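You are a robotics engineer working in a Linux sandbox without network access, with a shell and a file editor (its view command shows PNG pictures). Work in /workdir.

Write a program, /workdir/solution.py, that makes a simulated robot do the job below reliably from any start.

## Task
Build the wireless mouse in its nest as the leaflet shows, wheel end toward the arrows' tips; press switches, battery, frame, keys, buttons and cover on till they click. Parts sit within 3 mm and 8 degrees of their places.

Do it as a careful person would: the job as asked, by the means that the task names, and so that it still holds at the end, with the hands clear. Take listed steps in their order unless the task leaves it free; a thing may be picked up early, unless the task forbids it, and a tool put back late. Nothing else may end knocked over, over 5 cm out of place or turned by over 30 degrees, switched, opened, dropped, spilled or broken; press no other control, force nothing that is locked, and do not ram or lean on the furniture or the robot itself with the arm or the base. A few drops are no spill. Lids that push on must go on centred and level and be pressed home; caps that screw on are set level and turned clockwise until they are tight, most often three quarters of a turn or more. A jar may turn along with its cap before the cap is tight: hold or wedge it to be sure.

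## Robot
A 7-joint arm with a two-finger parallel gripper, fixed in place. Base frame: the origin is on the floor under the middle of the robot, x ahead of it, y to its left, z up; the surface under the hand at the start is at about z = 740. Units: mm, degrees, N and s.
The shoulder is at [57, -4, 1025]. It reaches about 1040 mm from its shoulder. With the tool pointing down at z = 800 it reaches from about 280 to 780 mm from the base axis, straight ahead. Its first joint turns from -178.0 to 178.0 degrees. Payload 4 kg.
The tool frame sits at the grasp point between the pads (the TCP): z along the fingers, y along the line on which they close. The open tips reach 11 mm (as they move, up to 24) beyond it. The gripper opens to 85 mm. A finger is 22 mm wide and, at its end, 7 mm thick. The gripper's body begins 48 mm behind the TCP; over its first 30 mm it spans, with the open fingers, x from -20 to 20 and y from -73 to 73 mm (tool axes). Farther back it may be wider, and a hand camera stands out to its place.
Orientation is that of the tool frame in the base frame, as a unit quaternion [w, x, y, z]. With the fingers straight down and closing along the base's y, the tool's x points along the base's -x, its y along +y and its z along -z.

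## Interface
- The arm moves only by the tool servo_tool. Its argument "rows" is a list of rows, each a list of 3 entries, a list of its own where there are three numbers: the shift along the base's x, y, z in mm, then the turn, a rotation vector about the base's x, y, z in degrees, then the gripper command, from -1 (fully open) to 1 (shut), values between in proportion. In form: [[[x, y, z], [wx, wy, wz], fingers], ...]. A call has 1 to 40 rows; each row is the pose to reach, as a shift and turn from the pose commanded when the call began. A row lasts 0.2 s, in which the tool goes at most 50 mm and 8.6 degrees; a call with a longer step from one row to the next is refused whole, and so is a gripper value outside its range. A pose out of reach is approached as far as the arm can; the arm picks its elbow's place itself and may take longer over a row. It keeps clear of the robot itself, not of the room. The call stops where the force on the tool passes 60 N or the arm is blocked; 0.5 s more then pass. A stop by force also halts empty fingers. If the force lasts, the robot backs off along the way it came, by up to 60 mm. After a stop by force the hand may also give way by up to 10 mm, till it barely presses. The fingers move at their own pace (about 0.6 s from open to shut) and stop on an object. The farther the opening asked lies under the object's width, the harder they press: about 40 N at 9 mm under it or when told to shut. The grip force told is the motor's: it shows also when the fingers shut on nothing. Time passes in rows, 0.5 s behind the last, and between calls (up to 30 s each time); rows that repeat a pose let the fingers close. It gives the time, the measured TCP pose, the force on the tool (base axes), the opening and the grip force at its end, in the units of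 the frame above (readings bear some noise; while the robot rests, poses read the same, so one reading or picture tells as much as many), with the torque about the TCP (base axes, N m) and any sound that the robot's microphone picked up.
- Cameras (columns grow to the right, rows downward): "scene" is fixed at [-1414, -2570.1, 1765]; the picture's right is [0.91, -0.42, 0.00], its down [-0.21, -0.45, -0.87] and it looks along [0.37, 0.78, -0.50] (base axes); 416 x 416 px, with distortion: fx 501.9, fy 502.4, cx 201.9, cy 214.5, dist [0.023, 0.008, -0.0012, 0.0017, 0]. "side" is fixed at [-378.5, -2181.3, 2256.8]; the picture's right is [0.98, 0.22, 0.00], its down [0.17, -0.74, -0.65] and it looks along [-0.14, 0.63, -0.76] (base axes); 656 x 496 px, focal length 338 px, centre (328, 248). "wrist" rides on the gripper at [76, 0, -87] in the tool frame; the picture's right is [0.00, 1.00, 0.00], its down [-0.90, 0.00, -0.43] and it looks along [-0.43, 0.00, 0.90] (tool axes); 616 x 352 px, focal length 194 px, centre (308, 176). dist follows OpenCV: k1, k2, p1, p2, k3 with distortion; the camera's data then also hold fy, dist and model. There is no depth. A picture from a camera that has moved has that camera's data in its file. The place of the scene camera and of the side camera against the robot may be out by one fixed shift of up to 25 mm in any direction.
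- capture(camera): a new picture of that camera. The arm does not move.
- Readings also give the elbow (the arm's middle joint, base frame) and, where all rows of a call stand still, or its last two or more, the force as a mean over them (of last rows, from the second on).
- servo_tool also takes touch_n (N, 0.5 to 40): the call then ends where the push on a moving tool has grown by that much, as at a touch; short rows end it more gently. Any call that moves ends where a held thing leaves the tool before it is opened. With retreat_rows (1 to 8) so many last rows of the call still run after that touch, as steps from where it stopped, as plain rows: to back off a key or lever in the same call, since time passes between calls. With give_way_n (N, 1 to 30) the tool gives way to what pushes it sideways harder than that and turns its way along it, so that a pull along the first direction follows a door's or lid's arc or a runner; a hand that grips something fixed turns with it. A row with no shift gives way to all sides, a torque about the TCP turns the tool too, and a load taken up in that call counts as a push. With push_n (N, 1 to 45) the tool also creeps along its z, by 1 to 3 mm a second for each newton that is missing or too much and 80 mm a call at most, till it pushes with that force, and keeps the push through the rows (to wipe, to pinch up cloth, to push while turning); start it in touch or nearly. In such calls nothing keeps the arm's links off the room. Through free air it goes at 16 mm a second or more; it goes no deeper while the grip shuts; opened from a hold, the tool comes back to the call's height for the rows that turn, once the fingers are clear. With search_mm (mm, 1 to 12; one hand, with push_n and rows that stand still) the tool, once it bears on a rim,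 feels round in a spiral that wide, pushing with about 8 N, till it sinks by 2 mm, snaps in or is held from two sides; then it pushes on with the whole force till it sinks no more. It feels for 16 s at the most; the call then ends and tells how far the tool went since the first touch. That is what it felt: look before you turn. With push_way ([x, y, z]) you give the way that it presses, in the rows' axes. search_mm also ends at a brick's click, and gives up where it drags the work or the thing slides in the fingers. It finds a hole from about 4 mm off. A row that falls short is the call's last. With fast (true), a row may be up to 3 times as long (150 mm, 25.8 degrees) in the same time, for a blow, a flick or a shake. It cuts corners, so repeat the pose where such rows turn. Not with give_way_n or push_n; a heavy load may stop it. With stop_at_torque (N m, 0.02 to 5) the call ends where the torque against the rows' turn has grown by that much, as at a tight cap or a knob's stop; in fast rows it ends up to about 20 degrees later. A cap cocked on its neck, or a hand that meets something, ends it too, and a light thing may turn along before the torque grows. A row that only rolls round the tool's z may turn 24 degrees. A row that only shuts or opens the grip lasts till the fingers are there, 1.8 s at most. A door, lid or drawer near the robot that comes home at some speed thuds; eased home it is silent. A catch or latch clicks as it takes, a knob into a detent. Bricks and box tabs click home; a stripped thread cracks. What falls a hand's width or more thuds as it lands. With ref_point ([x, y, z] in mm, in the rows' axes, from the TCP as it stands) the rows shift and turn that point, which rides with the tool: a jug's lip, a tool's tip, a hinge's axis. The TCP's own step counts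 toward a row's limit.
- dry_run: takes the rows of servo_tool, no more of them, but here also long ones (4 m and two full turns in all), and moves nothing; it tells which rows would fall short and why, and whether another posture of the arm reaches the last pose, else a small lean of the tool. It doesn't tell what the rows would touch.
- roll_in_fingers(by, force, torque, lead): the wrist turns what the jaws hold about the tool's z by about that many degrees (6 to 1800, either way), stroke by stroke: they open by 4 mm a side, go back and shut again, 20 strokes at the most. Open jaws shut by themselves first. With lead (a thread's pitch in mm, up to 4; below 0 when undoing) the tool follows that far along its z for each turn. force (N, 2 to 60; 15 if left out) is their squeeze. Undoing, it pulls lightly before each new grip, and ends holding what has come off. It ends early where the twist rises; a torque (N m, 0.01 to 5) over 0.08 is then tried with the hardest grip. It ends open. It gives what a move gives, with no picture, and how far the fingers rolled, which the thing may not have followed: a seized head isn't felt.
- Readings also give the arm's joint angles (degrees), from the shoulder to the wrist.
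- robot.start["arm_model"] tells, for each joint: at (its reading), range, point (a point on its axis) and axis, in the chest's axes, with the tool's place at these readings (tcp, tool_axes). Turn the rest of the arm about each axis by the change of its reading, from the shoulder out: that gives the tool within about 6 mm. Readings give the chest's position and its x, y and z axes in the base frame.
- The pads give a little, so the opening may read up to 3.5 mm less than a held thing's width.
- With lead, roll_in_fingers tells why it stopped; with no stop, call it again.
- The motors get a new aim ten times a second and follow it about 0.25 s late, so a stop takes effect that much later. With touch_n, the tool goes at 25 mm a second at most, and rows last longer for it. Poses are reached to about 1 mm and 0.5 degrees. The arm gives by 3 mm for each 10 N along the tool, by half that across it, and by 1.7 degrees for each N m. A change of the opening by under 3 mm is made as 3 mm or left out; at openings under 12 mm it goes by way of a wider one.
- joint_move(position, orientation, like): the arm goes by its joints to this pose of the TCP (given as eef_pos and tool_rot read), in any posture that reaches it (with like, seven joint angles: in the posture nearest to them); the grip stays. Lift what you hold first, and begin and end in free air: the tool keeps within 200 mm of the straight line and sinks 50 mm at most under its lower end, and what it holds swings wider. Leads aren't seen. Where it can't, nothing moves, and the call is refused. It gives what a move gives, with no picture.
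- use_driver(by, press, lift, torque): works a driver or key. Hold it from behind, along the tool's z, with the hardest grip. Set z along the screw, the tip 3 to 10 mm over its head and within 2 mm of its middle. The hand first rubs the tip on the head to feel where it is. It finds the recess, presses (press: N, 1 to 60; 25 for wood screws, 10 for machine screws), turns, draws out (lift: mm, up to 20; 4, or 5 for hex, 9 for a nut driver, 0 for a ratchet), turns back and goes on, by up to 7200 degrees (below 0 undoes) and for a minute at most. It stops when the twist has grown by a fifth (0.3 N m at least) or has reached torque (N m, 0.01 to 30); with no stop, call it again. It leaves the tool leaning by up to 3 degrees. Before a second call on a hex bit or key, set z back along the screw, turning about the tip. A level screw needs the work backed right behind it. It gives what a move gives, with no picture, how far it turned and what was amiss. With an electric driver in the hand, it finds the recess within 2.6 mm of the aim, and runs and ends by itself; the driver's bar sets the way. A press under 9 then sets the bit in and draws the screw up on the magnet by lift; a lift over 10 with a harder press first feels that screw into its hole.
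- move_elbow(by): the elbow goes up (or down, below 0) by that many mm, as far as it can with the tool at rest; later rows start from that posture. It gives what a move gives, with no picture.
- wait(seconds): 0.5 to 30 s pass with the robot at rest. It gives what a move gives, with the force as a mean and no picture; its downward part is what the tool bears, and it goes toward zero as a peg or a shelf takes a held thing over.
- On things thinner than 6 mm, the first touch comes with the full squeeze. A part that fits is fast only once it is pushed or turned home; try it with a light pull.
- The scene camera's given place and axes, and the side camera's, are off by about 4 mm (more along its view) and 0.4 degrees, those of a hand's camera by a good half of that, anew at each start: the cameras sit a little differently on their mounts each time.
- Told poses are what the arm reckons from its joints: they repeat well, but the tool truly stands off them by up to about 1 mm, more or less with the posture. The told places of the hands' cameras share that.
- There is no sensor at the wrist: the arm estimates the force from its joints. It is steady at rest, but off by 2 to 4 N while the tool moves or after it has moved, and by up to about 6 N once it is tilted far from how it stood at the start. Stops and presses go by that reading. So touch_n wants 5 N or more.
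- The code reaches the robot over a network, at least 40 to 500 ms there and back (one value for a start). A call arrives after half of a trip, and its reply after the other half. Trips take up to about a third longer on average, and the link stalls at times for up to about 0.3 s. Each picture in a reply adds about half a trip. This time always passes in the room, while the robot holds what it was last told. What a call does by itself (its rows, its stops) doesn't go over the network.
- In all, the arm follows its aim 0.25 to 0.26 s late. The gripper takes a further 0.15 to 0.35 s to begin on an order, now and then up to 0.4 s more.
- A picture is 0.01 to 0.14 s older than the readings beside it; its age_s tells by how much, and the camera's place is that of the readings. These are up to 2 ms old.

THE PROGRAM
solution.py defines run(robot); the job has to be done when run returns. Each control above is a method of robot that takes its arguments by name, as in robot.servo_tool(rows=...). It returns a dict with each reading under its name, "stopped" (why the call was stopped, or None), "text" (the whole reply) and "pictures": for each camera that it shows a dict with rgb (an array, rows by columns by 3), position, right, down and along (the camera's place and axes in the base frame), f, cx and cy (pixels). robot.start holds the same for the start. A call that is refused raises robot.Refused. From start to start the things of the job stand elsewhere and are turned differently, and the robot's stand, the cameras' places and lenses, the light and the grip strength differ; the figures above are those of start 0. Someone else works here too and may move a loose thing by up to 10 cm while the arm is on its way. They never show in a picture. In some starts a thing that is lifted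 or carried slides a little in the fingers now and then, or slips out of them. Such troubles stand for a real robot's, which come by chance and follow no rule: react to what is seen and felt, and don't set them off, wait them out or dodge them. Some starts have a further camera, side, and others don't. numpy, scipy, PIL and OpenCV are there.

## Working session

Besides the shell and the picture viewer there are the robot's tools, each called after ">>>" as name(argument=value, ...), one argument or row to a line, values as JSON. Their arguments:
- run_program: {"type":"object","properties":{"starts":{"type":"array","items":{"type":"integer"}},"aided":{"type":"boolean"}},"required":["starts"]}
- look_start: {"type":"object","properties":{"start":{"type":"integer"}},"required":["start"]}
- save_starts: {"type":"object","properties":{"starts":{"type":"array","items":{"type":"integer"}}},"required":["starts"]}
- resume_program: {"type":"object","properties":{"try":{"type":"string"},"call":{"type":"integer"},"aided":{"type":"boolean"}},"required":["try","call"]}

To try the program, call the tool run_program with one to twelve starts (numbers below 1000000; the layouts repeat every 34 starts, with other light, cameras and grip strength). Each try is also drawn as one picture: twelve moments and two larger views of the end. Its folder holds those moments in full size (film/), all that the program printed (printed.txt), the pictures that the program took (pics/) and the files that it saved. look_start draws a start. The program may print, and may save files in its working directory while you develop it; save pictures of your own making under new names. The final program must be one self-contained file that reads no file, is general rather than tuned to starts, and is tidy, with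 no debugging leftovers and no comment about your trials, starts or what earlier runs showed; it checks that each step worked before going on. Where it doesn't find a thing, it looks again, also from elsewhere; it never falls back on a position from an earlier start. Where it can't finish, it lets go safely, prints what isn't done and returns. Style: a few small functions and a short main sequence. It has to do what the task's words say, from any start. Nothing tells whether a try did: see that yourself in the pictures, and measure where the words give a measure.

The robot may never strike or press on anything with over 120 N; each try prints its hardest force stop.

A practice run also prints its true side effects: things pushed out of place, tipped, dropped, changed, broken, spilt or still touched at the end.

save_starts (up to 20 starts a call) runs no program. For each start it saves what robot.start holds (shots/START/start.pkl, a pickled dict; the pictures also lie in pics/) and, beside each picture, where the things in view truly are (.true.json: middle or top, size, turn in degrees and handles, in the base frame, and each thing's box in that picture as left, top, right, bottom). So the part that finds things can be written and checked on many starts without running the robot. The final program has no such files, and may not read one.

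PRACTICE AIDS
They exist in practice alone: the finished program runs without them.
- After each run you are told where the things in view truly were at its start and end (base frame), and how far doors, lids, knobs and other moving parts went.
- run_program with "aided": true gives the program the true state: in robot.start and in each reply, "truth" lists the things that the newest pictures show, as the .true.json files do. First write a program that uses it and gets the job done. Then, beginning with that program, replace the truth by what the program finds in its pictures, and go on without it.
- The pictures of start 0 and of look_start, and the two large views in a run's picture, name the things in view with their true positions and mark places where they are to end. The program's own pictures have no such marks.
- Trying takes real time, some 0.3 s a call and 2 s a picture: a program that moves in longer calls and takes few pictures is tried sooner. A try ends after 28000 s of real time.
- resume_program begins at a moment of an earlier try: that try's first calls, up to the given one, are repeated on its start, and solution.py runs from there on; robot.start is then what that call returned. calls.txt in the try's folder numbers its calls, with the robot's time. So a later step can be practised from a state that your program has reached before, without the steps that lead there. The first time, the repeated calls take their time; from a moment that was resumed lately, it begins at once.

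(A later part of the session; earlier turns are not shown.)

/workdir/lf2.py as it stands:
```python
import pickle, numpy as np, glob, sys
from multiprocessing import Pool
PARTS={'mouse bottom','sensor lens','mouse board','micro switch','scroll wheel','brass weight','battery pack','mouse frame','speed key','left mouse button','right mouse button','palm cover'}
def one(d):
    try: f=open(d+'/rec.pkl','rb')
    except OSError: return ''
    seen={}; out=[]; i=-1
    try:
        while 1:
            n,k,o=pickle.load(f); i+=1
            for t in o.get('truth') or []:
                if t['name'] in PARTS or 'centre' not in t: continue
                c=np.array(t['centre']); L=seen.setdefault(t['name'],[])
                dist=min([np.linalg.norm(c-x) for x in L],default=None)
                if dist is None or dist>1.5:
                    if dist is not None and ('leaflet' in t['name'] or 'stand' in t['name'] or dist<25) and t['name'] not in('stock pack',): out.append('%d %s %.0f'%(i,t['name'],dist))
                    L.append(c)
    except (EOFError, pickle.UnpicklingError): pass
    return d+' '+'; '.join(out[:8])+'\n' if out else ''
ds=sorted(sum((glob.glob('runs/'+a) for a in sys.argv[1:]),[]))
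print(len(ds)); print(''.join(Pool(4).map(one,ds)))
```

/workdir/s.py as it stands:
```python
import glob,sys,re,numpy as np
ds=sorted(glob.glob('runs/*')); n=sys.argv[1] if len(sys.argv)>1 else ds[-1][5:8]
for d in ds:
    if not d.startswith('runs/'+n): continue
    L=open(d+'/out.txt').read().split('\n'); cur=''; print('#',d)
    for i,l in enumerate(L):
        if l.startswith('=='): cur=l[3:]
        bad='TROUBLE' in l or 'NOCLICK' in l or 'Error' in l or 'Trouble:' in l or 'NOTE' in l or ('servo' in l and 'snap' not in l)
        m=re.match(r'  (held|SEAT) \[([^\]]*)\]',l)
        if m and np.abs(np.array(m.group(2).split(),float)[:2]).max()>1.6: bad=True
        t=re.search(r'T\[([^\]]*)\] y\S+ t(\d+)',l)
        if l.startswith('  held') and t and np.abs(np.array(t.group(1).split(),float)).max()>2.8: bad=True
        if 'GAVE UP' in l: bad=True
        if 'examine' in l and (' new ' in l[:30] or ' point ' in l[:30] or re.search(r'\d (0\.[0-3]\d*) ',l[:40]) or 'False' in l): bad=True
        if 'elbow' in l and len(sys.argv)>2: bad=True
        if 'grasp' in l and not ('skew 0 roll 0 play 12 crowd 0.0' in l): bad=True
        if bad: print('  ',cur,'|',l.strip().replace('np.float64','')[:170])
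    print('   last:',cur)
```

>>> run_program(
  starts=[68,102,136,204,71,105,139,59,58],
  aided=true,
)

```text
start 68: the program ran to its end; ended at 369 s after 178 calls; force stops 0; side effects: none; picture: runs/050_start68/film.png
truly, at the start (base frame, mm): mouse bottom middle [510.0, 145.0, 749.0], turned 113.0 degrees; sensor lens middle [459.0, 3.0, 746.0], turned -115.0 degrees; mouse board middle [547.0, 258.0, 757.0], turned -62.0 degrees; brass weight middle [296.0, -267.0, 747.0], turned -128.0 degrees; micro switch middle [370.0, 338.0, 743.0], turned 28.0 degrees; battery pack middle [745.0, -314.0, 746.0], turned -8.0 degrees; mouse frame middle [564.0, -85.0, 748.0], turned -90.0 degrees; speed key middle [383.0, -223.0, 743.0], turned 13.0 degrees; left mouse button middle [674.0, -210.0, 748.0], turned -45.0 degrees; right mouse button middle [358.0, -40.0, 748.0], turned -69.0 degrees; palm cover middle [572.0, -198.0, 748.0], turned -76.0 degrees; board rest middle [540.0, 254.0, 746.0], turned -62.0 degrees; mouse leaflet middle [814.0, 50.0, 873.0], turned -87.0 degrees
truly, at the end (base frame, mm): mouse bottom middle [510.0, 145.0, 749.0], turned 113.0 degrees; sensor lens middle [459.0, 3.0, 746.0], turned -115.0 degrees; mouse board middle [547.0, 258.0, 757.0], turned -62.0 degrees; brass weight middle [296.0, -267.0, 747.0], turned -128.0 degrees; brass weight middle [588.0, -57.0, 747.0], turned -84.0 degrees; brass weight middle [604.0, -105.0, 747.0], turned 3.0 degrees; micro switch middle [370.0, 338.0, 743.0], turned 28.0 degrees; micro switch middle [461.0, 55.0, 743.0], turned -140.0 degrees; micro switch middle [649.0, 101.0, 743.0], turned -14.0 degrees; mouse frame middle [515.0, -125.0, 748.0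], turned -94.0 degrees; speed key middle [492.0, -57.0, 748.0], turned 58.0 degrees; speed key middle [383.0, -223.0, 743.0], turned 13.0 degrees; right mouse button middle [358.0, -40.0, 748.0], turned -69.0 degrees; palm cover middle [572.0, -198.0, 748.0], turned -76.0 degrees; mouse leaflet middle [814.0, 50.0, 873.0], turned -87.0 degrees; trackball board middle [594.0, -385.0, 757.0], turned -90.0 degrees

start 102: the program ran to its end; ended at 537 s after 268 calls; force stops 0; side effects: none; picture: runs/050_start102/film.png
truly, at the start (base frame, mm): mouse bottom middle [510.0, 145.0, 749.0], turned 113.0 degrees; sensor lens middle [459.0, 3.0, 746.0], turned -115.0 degrees; mouse board middle [547.0, 258.0, 757.0], turned -62.0 degrees; brass weight middle [296.0, -267.0, 747.0], turned -128.0 degrees; micro switch middle [370.0, 338.0, 743.0], turned 28.0 degrees; micro switch middle [461.0, 55.0, 743.0], turned -140.0 degrees; battery pack middle [745.0, -314.0, 746.0], turned -8.0 degrees; mouse frame middle [564.0, -85.0, 748.0], turned -90.0 degrees; speed key middle [383.0, -223.0, 743.0], turned 14.0 degrees; left mouse button middle [674.0, -210.0, 748.0], turned -45.0 degrees; right mouse button middle [358.0, -40.0, 748.0], turned -69.0 degrees; palm cover middle [572.0, -198.0, 748.0], turned -76.0 degrees; board rest middle [540.0, 254.0, 746.0], turned -62.0 degrees; mouse leaflet middle [814.0, 50.0, 873.0], turned -87.0 degrees
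truly, at the end (base frame, mm): mouse bottom middle [510.0, 145.0, 749.0], turned 113.0 degrees; sensor lens middle [459.0, 3.0, 746.0], turned -115.0 degrees; mouse board middle [547.0, 258.0, 757.0], turned -62.0 degrees; brass weight middle [296.0, -267.0, 747.0], turned -128.0 degrees; brass weight middle [460.0, -40.0, 761.0], turned -14.0 degrees; micro switch middle [370.0, 338.0, 743.0], turned 28.0 degrees; micro switch middle [477.0, 216.0, 744.0], turned -128.0 degrees; micro switch middle [460.0, -41.0, 771.0], turned -52.0 degrees; mouse frame middle [564.0, -85.0, 748.0], turned -90.0 degrees; speed key middle [524.0, -152.0, 748.0], turned -83.0 degrees; speed key middle [383.0, -223.0, 743.0], turned 14.0 degrees; left mouse button middle [674.0, -210.0, 748.0], turned -45.0 degrees; right mouse button middle [358.0, -40.0, 748.0], turned -69.0 degrees; palm cover middle [572.0, -198.0, 748.0], turned -76.0 degrees; board rest middle [540.0, 254.0, 746.0], turned -62.0 degrees; mouse leaflet middle [814.0, 50.0, 873.0], turned -87.0 degrees

start 136: the program ran to its end; ended at 450 s after 243 calls; force stops 0; side effects: none; picture: runs/050_start136/film.png
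truly, at the start (base frame, mm): mouse bottom middle [510.0, 145.0, 749.0], turned 113.0 degrees; sensor lens middle [459.0, 3.0, 746.0], turned -115.0 degrees; mouse board middle [547.0, 258.0, 757.0], turned -62.0 degrees; scroll wheel middle [691.0, 359.0, 758.0], turned -13.0 degrees; brass weight middle [296.0, -267.0, 747.0], turned -128.0 degrees; brass weight middle [666.0, -121.0, 747.0], turned -48.0 degrees; micro switch middle [461.0, 55.0, 743.0], turned -140.0 degrees; battery pack middle [745.0, -314.0, 746.0], turned -8.0 degrees; mouse frame middle [564.0, -85.0, 748.0], turned -90.0 degrees; speed key middle [383.0, -223.0, 743.0], turned 13.0 degrees; left mouse button middle [674.0, -210.0, 748.0], turned -45.0 degrees; right mouse button middle [358.0, -40.0, 748.0], turned -69.0 degrees; palm cover middle [572.0, -198.0, 748.0], turned -76.0 degrees; trackball board middle [594.0, -385.0, 757.0], turned -90.0 degrees; board rest middle [594.0, -385.0, 746.0], turned -90.0 degrees; red ball middle [699.0, -385.0, 765.0], turned -90.0 degrees
truly, at the end (base frame, mm): mouse bottom middle [510.0, 145.0, 749.0], turned 113.0 degrees; sensor lens middle [459.0, 3.0, 746.0], turned -115.0 degrees; mouse board middle [547.0, 258.0, 757.0], turned -62.0 degrees; brass weight middle [296.0, -267.0, 747.0], turned -128.0 degrees; brass weight middle [454.0, -31.0, 745.0], turned -151.0 degrees; brass weight middle [524.0, -152.0, 747.0], turned -36.0 degrees; micro switch middle [461.0, 55.0, 743.0], turned -140.0 degrees; micro switch middle [492.0, -200.0, 744.0], turned 180.0 degrees; mouse frame middle [564.0, -85.0, 748.0], turned -90.0 degrees; speed key middle [476.0, -120.0, 748.0], turned -106.0 degrees; speed key middle [383.0, -223.0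, 743.0], turned 13.0 degrees; right mouse button middle [358.0, -40.0, 748.0], turned -69.0 degrees; palm cover middle [572.0, -198.0, 748.0], turned -76.0 degrees; board rest middle [594.0, -385.0, 746.0], turned -90.0 degrees; red ball middle [699.0, -385.0, 765.0], turned -90.0 degrees; roller holder middle [619.0, -490.0, 748.0], turned -90.0 degrees

start 204: the program ran to its end; ended at 546 s after 285 calls; force stops 0; side effects: none; picture: runs/050_start204/film.png
truly, at the start (base frame, mm): mouse bottom middle [510.0, 145.0, 749.0], turned 113.0 degrees; sensor lens middle [459.0, 3.0, 746.0], turned -115.0 degrees; mouse board middle [547.0, 258.0, 757.0], turned -62.0 degrees; scroll wheel middle [691.0, 359.0, 758.0], turned -13.0 degrees; micro switch middle [370.0, 338.0, 743.0], turned 28.0 degrees; micro switch middle [461.0, 55.0, 743.0], turned -140.0 degrees; battery pack middle [745.0, -314.0, 746.0], turned -8.0 degrees; mouse frame middle [564.0, -85.0, 748.0], turned -90.0 degrees; speed key middle [383.0, -223.0, 743.0], turned 13.0 degrees; left mouse button middle [674.0, -210.0, 748.0], turned -45.0 degrees; right mouse button middle [358.0, -40.0, 748.0], turned -69.0 degrees; palm cover middle [572.0, -198.0, 748.0], turned -76.0 degrees; mouse leaflet middle [814.0, 50.0, 873.0], turned -87.0 degrees; trackball board middle [594.0, -385.0, 757.0], turned -90.0 degrees; board rest middle [594.0, -385.0, 746.0], turned -90.0 degrees; red ball middle [699.0, -385.0, 765.0], turned -90.0 degrees
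truly, at the end (base frame, mm): mouse bottom middle [510.0, 145.0, 749.0], turned 113.0 degrees; sensor lens middle [459.0, 3.0, 746.0], turned -115.0 degrees; mouse board middle [547.0, 258.0, 757.0], turned -62.0 degrees; brass weight middle [296.0, -267.0, 747.0], turned -128.0 degrees; micro switch middle [370.0, 338.0, 743.0], turned 28.0 degrees; micro switch middle [464.0, 372.0, 743.0], turned -67.0 degrees; micro switch middle [459.0, -59.0, 771.0], turned 42.0 degrees; mouse frame middle [564.0, -85.0, 748.0], turned -90.0 degrees; speed key middle [525.0, -152.0, 748.0], turned -83.0 degrees; speed key middle [383.0, -223.0, 743.0], turned 13.0 degrees; right mouse button middle [358.0, -40.0, 748.0], turned -69.0 degrees; palm cover middle [572.0, -198.0, 748.0], turned -76.0 degrees; mouse leaflet middle [814.0, 50.0, 873.0], turned -87.0 degrees; board rest middle [540.0, 254.0, 746.0], turned -62.0 degrees; trackball board middle [594.0, -385.0, 757.0], turned -90.0 degrees; board rest middle [594.0, -385.0, 746.0], turned -90.0 degrees

start 71: the program ran to its end; ended at 382 s after 206 calls; force stops 0; side effects: none; picture: runs/050_start71/film.png
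truly, at the start (base frame, mm): mouse bottom middle [373.0, 384.0, 749.0], turned 126.0 degrees; sensor lens middle [496.0, 519.0, 746.0], turned -25.0 degrees; mouse board middle [395.0, 561.0, 757.0], turned -60.0 degrees; scroll wheel middle [336.0, 736.0, 758.0], turned 41.0 degrees; micro switch middle [221.0, 598.0, 743.0], turned 105.0 degrees; battery pack middle [828.0, 239.0, 746.0], turned -66.0 degrees; mouse frame middle [624.0, 307.0, 748.0], turned 166.0 degrees; left mouse button middle [828.0, 435.0, 748.0], turned -137.0 degrees; right mouse button middle [661.0, 52.0, 748.0], turned 156.0 degrees; palm cover middle [419.0, 230.0, 748.0], turned -149.0 degrees; board rest middle [388.0, 557.0, 746.0], turned -60.0 degrees
truly, at the end (base frame, mm): mouse bottom middle [373.0, 384.0, 749.0], turned 126.0 degrees; sensor lens middle [496.0, 519.0, 746.0], turned -25.0 degrees; mouse board middle [395.0, 561.0, 757.0], turned -60.0 degrees; brass weight middle [491.0, 284.0, 747.0], turned -74.0 degrees; brass weight middle [420.0, 341.0, 747.0], turned -77.0 degrees; micro switch middle [313.0, 504.0, 743.0], turned -17.0 degrees; micro switch middle [445.0, 463.0, 743.0], turned -173.0 degrees; micro switch middle [221.0, 598.0, 743.0], turned 105.0 degrees; mouse frame middle [540.0, 266.0, 748.0], turned 167.0 degrees; left mouse button middle [620.0, 231.0, 748.0], turned 23.0 degrees; right mouse button middle [661.0, 52.0, 748.0], turned 156.0 degrees; palm cover middle [419.0, 230.0, 748.0], turned -149.0 degrees

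start 105: the program ran to its end; ended at 375 s after 207 calls; force stops 0; side effects: none; picture: runs/050_start105/film.png
truly, at the start (base frame, mm): mouse bottom middle [373.0, 384.0, 749.0], turned 126.0 degrees; mouse board middle [395.0, 561.0, 757.0], turned -60.0 degrees; scroll wheel middle [337.0, 736.0, 758.0], turned 41.0 degrees; battery pack middle [828.0, 239.0, 746.0], turned -66.0 degrees; mouse frame middle [624.0, 306.0, 748.0], turned 166.0 degrees; left mouse button middle [828.0, 435.0, 748.0], turned -137.0 degrees; right mouse button middle [661.0, 51.0, 748.0], turned 156.0 degrees; board rest middle [388.0, 557.0, 746.0], turned -60.0 degrees
truly, at the end (base frame, mm): mouse bottom middle [373.0, 384.0, 749.0], turned 126.0 degrees; sensor lens middle [496.0, 519.0, 746.0], turned -25.0 degrees; mouse board middle [395.0, 561.0, 757.0], turned -60.0 degrees; brass weight middle [491.0, 284.0, 747.0], turned -74.0 degrees; brass weight middle [421.0, 341.0, 747.0], turned -77.0 degrees; micro switch middle [313.0, 504.0, 743.0], turned -17.0 degrees; micro switch middle [445.0, 463.0, 743.0], turned -173.0 degrees; micro switch middle [221.0, 598.0, 743.0], turned 105.0 degrees; mouse frame middle [624.0, 306.0, 748.0], turned 166.0 degrees; left mouse button middle [523.0, 167.0, 748.0], turned 20.0 degrees; right mouse button middle [661.0, 51.0, 748.0], turned 156.0 degrees; palm cover middle [419.0, 230.0, 748.0], turned -149.0 degrees; trackball board middle [834.0, 148.0, 757.0], turned -45.0 degrees; board rest middle [834.0, 148.0, 746.0], turned -45.0 degrees

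start 139: the program ran to its end; ended at 319 s after 179 calls; force stops 0; side effects: none; picture: runs/050_start139/film.png
truly, at the start (base frame, mm): mouse bottom middle [373.0, 384.0, 749.0], turned 126.0 degrees; mouse board middle [395.0, 561.0, 757.0], turned -60.0 degrees; scroll wheel middle [337.0, 736.0, 758.0], turned 41.0 degrees; micro switch middle [221.0, 598.0, 743.0], turned 105.0 degrees; battery pack middle [828.0, 239.0, 746.0], turned -66.0 degrees; mouse frame middle [624.0, 306.0, 748.0], turned 166.0 degrees; left mouse button middle [828.0, 435.0, 748.0], turned -137.0 degrees; right mouse button middle [661.0, 51.0, 748.0], turned 156.0 degrees; palm cover middle [419.0, 230.0, 748.0], turned -149.0 degrees; board rest middle [388.0, 557.0, 746.0], turned -60.0 degrees
truly, at the end (base frame, mm): mouse bottom middle [373.0, 384.0, 749.0], turned 126.0 degrees; mouse board middle [395.0, 561.0, 757.0], turned -60.0 degrees; brass weight middle [491.0, 284.0, 747.0], turned -74.0 degrees; brass weight middle [421.0, 341.0, 747.0], turned -77.0 degrees; micro switch middle [313.0, 504.0, 743.0], turned -17.0 degrees; micro switch middle [445.0, 463.0, 743.0], turned -173.0 degrees; micro switch middle [221.0, 598.0, 743.0], turned 105.0 degrees; mouse frame middle [624.0, 306.0, 748.0], turned 166.0 degrees; left mouse button middle [847.0, 417.0, 748.0], turned -154.0 degrees; right mouse button middle [661.0, 51.0, 748.0], turned 156.0 degrees; palm cover middle [419.0, 230.0, 748.0], turned -149.0 degrees; board rest middle [388.0, 557.0, 746.0], turned -60.0 degrees

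start 59: the program ran to its end; ended at 367 s after 190 calls; force stops 0; side effects: none; picture: runs/050_start59/film.png
truly, at the start (base frame, mm): mouse bottom middle [450.0, 423.0, 749.0], turned -41.0 degrees; sensor lens middle [540.0, 556.0, 746.0], turned 108.0 degrees; brass weight middle [705.0, 302.0, 747.0], turned 85.0 degrees; brass weight middle [358.0, 378.0, 747.0], turned 6.0 degrees; brass weight middle [680.0, 322.0, 747.0], turned -4.0 degrees; micro switch middle [534.0, 515.0, 743.0], turned 140.0 degrees; battery pack middle [585.0, 155.0, 746.0], turned 176.0 degrees; mouse frame middle [439.0, 225.0, 748.0], turned -102.0 degrees; speed key middle [523.0, 179.0, 743.0], turned -19.0 degrees; speed key middle [618.0, 199.0, 743.0], turned 57.0 degrees; left mouse button middle [591.0, 2.0, 748.0], turned -163.0 degrees; right mouse button middle [684.0, 397.0, 748.0], turned -38.0 degrees; palm cover middle [763.0, 248.0, 748.0], turned 50.0 degrees
truly, at the end (base frame, mm): mouse bottom middle [450.0, 423.0, 749.0], turned -41.0 degrees; mouse board middle [287.0, 437.0, 757.0], turned -15.0 degrees; scroll wheel middle [395.0, 495.0, 758.0], turned 53.0 degrees; brass weight middle [705.0, 302.0, 747.0], turned 85.0 degrees; brass weight middle [358.0, 378.0, 747.0], turned 6.0 degrees; brass weight middle [680.0, 322.0, 747.0], turned -4.0 degrees; micro switch middle [364.0, 440.0, 744.0], turned -150.0 degrees; micro switch middle [240.0, 515.0, 743.0], turned -171.0 degrees; battery pack middle [585.0, 155.0, 746.0], turned 176.0 degrees; mouse frame middle [439.0, 225.0, 748.0], turned -102.0 degrees; speed key middle [523.0, 179.0, 743.0], turned -19.0 degrees; speed key middle [618.0, 199.0, 743.0],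 turned 57.0 degrees; left mouse button middle [591.0, 2.0, 748.0], turned -163.0 degrees; right mouse button middle [557.0, 233.0, 748.0], turned 25.0 degrees; board rest middle [285.0, 430.0, 746.0], turned -15.0 degrees; wheel stand middle [395.0, 495.0, 750.0], turned -37.0 degrees

start 58: the program ran to its end; ended at 214 s after 109 calls; force stops 0; side effects: none; picture: runs/050_start58/film.png
truly, at the start (base frame, mm): mouse bottom middle [404.0, 322.0, 749.0], turned -154.0 degrees; sensor lens middle [292.0, 399.0, 746.0], turned -151.0 degrees; mouse board middle [362.0, 508.0, 757.0], turned -71.0 degrees; battery pack middle [613.0, -11.0, 746.0], turned 114.0 degrees; mouse frame middle [641.0, 177.0, 748.0], turned -139.0 degrees; right mouse button middle [453.0, 207.0, 748.0], turned 84.0 degrees; board rest middle [354.0, 505.0, 746.0], turned -71.0 degrees
truly, at the end (base frame, mm): mouse bottom middle [404.0, 322.0, 749.0], turned -154.0 degrees; sensor lens middle [292.0, 399.0, 746.0], turned -151.0 degrees; mouse board middle [362.0, 508.0, 757.0], turned -71.0 degrees; brass weight middle [372.0, 237.0, 747.0], turned -64.0 degrees; brass weight middle [563.0, 359.0, 747.0], turned -132.0 degrees; micro switch middle [228.0, 475.0, 743.0], turned 77.0 degrees; micro switch middle [220.0, 635.0, 743.0], turned -8.0 degrees; battery pack middle [613.0, -11.0, 746.0], turned 114.0 degrees; mouse frame middle [641.0, 177.0, 748.0], turned -139.0 degrees; speed key middle [595.0, 303.0, 743.0], turned -60.0 degrees; left mouse button middle [655.0, 284.0, 748.0], turned -8.0 degrees; right mouse button middle [453.0, 207.0, 748.0], turned 84.0 degrees; palm cover middle [528.0, 268.0, 748.0], turned 119.0 degrees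; board rest middle [354.0, 505.0, 746.0], turned -71.0 degrees
```

```bash
cd /workdir; python lf2.py '050*'; python s.py 050; ls runs | tail -12
```

```text
9

# runs/050_start102
   key call 51 [234.28 200.46  -4.41] | grasp skew -6 roll -5 play 12 crowd 0.0 [ 752.81 -100.28  -19.99] 15.1
   key call 51 [234.28 200.46  -4.41] | TROUBLE 66 the fingers missed it
   key call 51 [234.28 200.46  -4.41] | servo [] [-27.39   3.96  -1.44]  [1.3, 0.6, -0.5] 27.2 [('out of reach, approached as far as the arm can', 'row 14 (row 14: joint 4 at its end (1 is at the shoulder); sho
   key call 51 [234.28 200.46  -4.41] | servo [] [-47.71   3.69  -0.94]  [1.0, -1.8, 1.6] 27.2 [('out of reach, approached as far as the arm can', 'row 4 (row 4: joint 4 at its end (1 is at the shoulder); short
   key call 51 [234.28 200.46  -4.41] | servo [] [-43.21   4.59  -1.44]  [0.1, -2.1, 0.4] 26.8 [('out of reach, approached as far as the arm can', 'row 2 (row 2: joint 4 at its end (1 is at the shoulder); short
   key call 51 [234.28 200.46  -4.41] | TROUBLE 82 the arm fell short
   key call 51 [234.28 200.46  -4.41] | NOTE OK
   weight call 149 [98.35 73.91 -4.4 ] | NOTE OK
   weight call 167 [153.62  81.39  -4.4 ] | NOTE OK
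   switch call 184 [-69.54  64.26  -4.  ] | examine switch blob 2 0.37 True True [456.46 -39.28 743.55] -27.74 -0.0 T[ -0.4   0.1 -27.4] y24 t90 z[768.0, 774.0]
   switch call 184 [-69.54  64.26  -4.  ] | TROUBLE 220 it has been moved
   switch call 184 [-69.54  64.26  -4.  ] | examine switch point 2 0.2 False False [646.86  86.23 740.6 ] 75.47 1.0 T[185.9  31.2   1.1] y-145 t90 z[740.0, 746.0]
   switch call 184 [-69.54  64.26  -4.  ] | NOTE OK
   last: switch call 184 [-69.54  64.26  -4.  ]
# runs/050_start105
   left button call 47 [207.53 211.85  -4.46] | grasp skew 24 roll 0 play 12 crowd 0.0 [876.44  38.29  60.  ] 55.6
   left button call 47 [207.53 211.85  -4.46] | TROUBLE 57 the fingers missed it
   left button call 47 [207.53 211.85  -4.46] | grasp skew 24 roll 0 play 8 crowd 0.0 [880.95  31.3   60.  ] 55.6
   left button call 47 [207.53 211.85  -4.46] | TROUBLE 71 the fingers missed it
   left button call 47 [207.53 211.85  -4.46] | grasp skew 18 roll 0 play 5 crowd 0.0 [886.52  19.75  50.  ] 55.6
   left button call 47 [207.53 211.85  -4.46] | TROUBLE 85 the fingers missed it
   left button call 47 [207.53 211.85  -4.46] | NOTE survey
   left button call 47 [207.53 211.85  -4.46] | NOTE survey
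   left button call 47 [207.53 211.85  -4.46] | grasp skew 12 roll -3 play 12 crowd 0.0 [885.78   6.2   39.99] 55.6
   left button call 47 [207.53 211.85  -4.46] | NOTE OK
   last: left button call 47 [207.53 211.85  -4.46]
# runs/050_start136
   key call 49 [233.95 203.75  -4.36] | grasp skew -6 roll -5 play 12 crowd 0.0 [752.68 -99.51 -19.99] 15.1
   key call 49 [233.95 203.75  -4.36] | servo [] [0. 0. 0.] stopped in row 2: the held thing left the too [-0.6, 1.0, -1.9] 0.0
   key call 49 [233.95 203.75  -4.36] | TROUBLE 64 the fingers missed it
   key call 49 [233.95 203.75  -4.36] | grasp skew 0 roll -5 play 12 crowd 0.0 [ 761.31 -102.62  -29.98] 15.1
   key call 49 [233.95 203.75  -4.36] | NOTE OK
   weight call 131 [156.35  80.48  -4.37] | NOTE OK
   weight call 149 [105.76  74.31  -4.37] | NOTE OK
   switch call 167 [-69.65  64.5   -4.  ] | NOTE joint_move refused
   switch call 167 [-69.65  64.5   -4.  ] | NOTE OK
   last: switch call 167 [-69.65  64.5   -4.  ]
# runs/050_start139
   left button call 47 [205.87 207.01  -3.93] | grasp skew 24 roll 0 play 5 crowd 0.0 [878.41  38.5   50.  ] 55.6
   left button call 47 [205.87 207.01  -3.93] | TROUBLE 57 the fingers missed it
   left button call 47 [205.87 207.01  -3.93] | grasp skew 18 roll -3 play 5 crowd 0.0 [878.41  27.92  59.99] 55.6
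   left button call 47 [205.87 207.01  -3.93] | TROUBLE 71 the fingers missed it
   left button call 47 [205.87 207.01  -3.93] | grasp skew 18 roll 0 play 5 crowd 0.0 [883.09  23.59  50.  ] 55.6
   left button call 47 [205.87 207.01  -3.93] | TROUBLE 85 the fingers missed it
   left button call 47 [205.87 207.01  -3.93] | NOTE survey
   left button call 47 [205.87 207.01  -3.93] | NOTE survey
   left button call 47 [205.87 207.01  -3.93] | grasp skew 12 roll -3 play 8 crowd 0.0 [885.35  11.19  39.99] 55.6
   left button call 47 [205.87 207.01  -3.93] | TROUBLE 170 the fingers missed it
   last: left button call 47 [205.87 207.01  -3.93]
# runs/050_start204
   key call 49 [232.53 200.71  -4.18] | grasp skew -6 roll -5 play 12 crowd 0.0 [752.22 -98.77 -19.99] 15.1
   key call 49 [232.53 200.71  -4.18] | servo [] [0. 0. 0.] stopped in row 3: the held thing left the too [-0.6, -0.6, -0.3] 0.0
   key call 49 [232.53 200.71  -4.18] | TROUBLE 64 the fingers missed it
   key call 49 [232.53 200.71  -4.18] | grasp skew 18 roll -3 play 12 crowd 0.0 [766.33  30.11  49.99] 8.6
   key call 49 [232.53 200.71  -4.18] | NOTE OK
   weight call 135 [99.76 73.04 -4.18] | NOTE OK
   weight call 153 [155.24  80.76  -4.18] | NOTE OK
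   switch call 170 [-70.02  64.63  -4.  ] | examine switch blob 2 0.43 True False [464.47 -59.39 746.68] 14.56 -0.0 T[  0.4  -1.8 -24.3] y105 t90 z[768.0, 774.0]
   switch call 170 [-70.02  64.63  -4.  ] | TROUBLE 208 the fingers missed it
   switch call 170 [-70.02  64.63  -4.  ] | examine switch point 2 0.17 False False [653.38  83.9  743.33] 74.44 0.0 T[193.3  32.3   0.3] y-146 t90 z[740.0, 746.0]
   switch call 170 [-70.02  64.63  -4.  ] | TROUBLE 233 it slipped out of the fingers
   switch call 170 [-70.02  64.63  -4.  ] | examine switch point 2 0.19 False False [644.47  83.23 743.33] 73.76 0.0 T[ 275.4 -251.4    0.3] y46 t90 z[740.0, 746.0]
   switch call 170 [-70.02  64.63  -4.  ] | examine switch blob 2 0.38 True False [457.93 -55.55 743.33] -0.08 0.0 T[  1.4   2.4 -27.7] y47 t90 z[768.0, 774.0]
   switch call 170 [-70.02  64.63  -4.  ] | TROUBLE 253 it has been moved
   switch call 170 [-70.02  64.63  -4.  ] | examine switch point 2 0.2 False False [645.91  86.35 740.38] -99.7 1.0 T[185.9 144.3 -27.1] y-53 t90 z[768.0, 774.0]
   switch call 170 [-70.02  64.63  -4.  ] | examine switch blob 2 0.46 True False [463.18 -61.4  746.68] -44.39 0.0 T[  0.3  -1.4 -24.3] y3 t90 z[768.0, 774.0]
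   switch call 170 [-70.02  64.63  -4.  ] | TROUBLE 278 the fingers missed it
   last: switch call 170 [-70.02  64.63  -4.  ]
# runs/050_start58
   key call 49 [-71.71 157.96  -4.  ] | NOTE OK
   last: key call 49 [-71.71 157.96  -4.  ]
# runs/050_start59
   right button call 50 [ 80.09 126.5   -3.73] | NOTE OK
   switch call 86 [-218.72  214.98   -3.74] | NOTE OK
   lens call 151 [-131.27  138.86   -3.73] | NOTE OK
   last: lens call 151 [-131.27  138.86   -3.73]
# runs/050_start68
   key call 49 [233.71 205.63  -4.36] | grasp skew -6 roll -5 play 12 crowd 0.0 [752.31 -99.82 -19.99] 15.1
   key call 49 [233.71 205.63  -4.36] | NOTE OK
   weight call 134 [96.82 74.04 -4.36] | NOTE OK
   weight call 152 [152.21  81.78  -4.36] | NOTE OK
   last: weight call 152 [152.21  81.78  -4.36]
# runs/050_start71
   left button call 47 [205.94 204.33  -3.97] | grasp skew 24 roll 0 play 12 crowd 0.0 [875.6   38.59  60.  ] 55.6
   left button call 47 [205.94 204.33  -3.97] | TROUBLE 57 the fingers missed it
   left button call 47 [205.94 204.33  -3.97] | grasp skew 18 roll -3 play 5 crowd 0.0 [879.98  27.2   59.99] 55.6
   left button call 47 [205.94 204.33  -3.97] | TROUBLE 71 the fingers missed it
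   left button call 47 [205.94 204.33  -3.97] | grasp skew 18 roll 0 play 5 crowd 0.0 [887.26  22.38  40.  ] 55.6
   left button call 47 [205.94 204.33  -3.97] | TROUBLE 85 the fingers missed it
   left button call 47 [205.94 204.33  -3.97] | NOTE survey
   left button call 47 [205.94 204.33  -3.97] | NOTE survey
   left button call 47 [205.94 204.33  -3.97] | grasp skew 12 roll -3 play 12 crowd 0.0 [885.95   6.6   39.99] 55.6
   left button call 47 [205.94 204.33  -3.97] | NOTE OK
   last: left button call 47 [205.94 204.33  -3.97]
048_start210
048_start211
049_start204
050_start102
050_start105
050_start136
050_start139
050_start204
050_start58
050_start59
050_start68
050_start71
```

```bash
cd /workdir; cat src/x_far.py; wc -l src/*
```

```text
def build(bench, first=0):
    prepare(bench); checkpoint(bench, 0)
    global finds
    far = [(m, s) for m, s in bench.sightings if np.hypot(m[0] - 60, m[1]) > 560 and cell(bench.headroom, m) < 75]
    for m, s in far:
        for part in kinds(s):
            log('==', part.name, 'call', REC.n, apply(inv(bench.nest), m))
            found = examine(bench, part, m)
            if not found: continue
            near = m; bench.failed = []
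            for attempt in range(4):
                try:
                    pick_up(bench, part, part.hold, near); put_back(bench); log('  NOTE OK'); break
                except Trouble as t:
                    log('  TROUBLE', REC.n, t); withdraw(bench)
                except Missing as t:
                    log('  TROUBLE', REC.n, t); break
            break
    park(bench)
   74 src/a_geo.py
  101 src/b_shapes.py
  161 src/c_view.py
  149 src/d_parts.py
   68 src/dev.py
  170 src/e_arm.py
  216 src/f_bench.py
  411 src/g_handle.py
  229 src/h_fit.py
   37 src/x_btn.py
   22 src/x_dyn.py
   19 src/x_far.py
   19 src/x_flip.py
   19 src/x_grip.py
   18 src/x_probe.py
   15 src/x_search.py
   29 src/x_skew.py
   70 src/x_survey.py
   22 src/x_top.py
   10 src/x_unw.py
   19 src/z_main.txt
 1878 total
```

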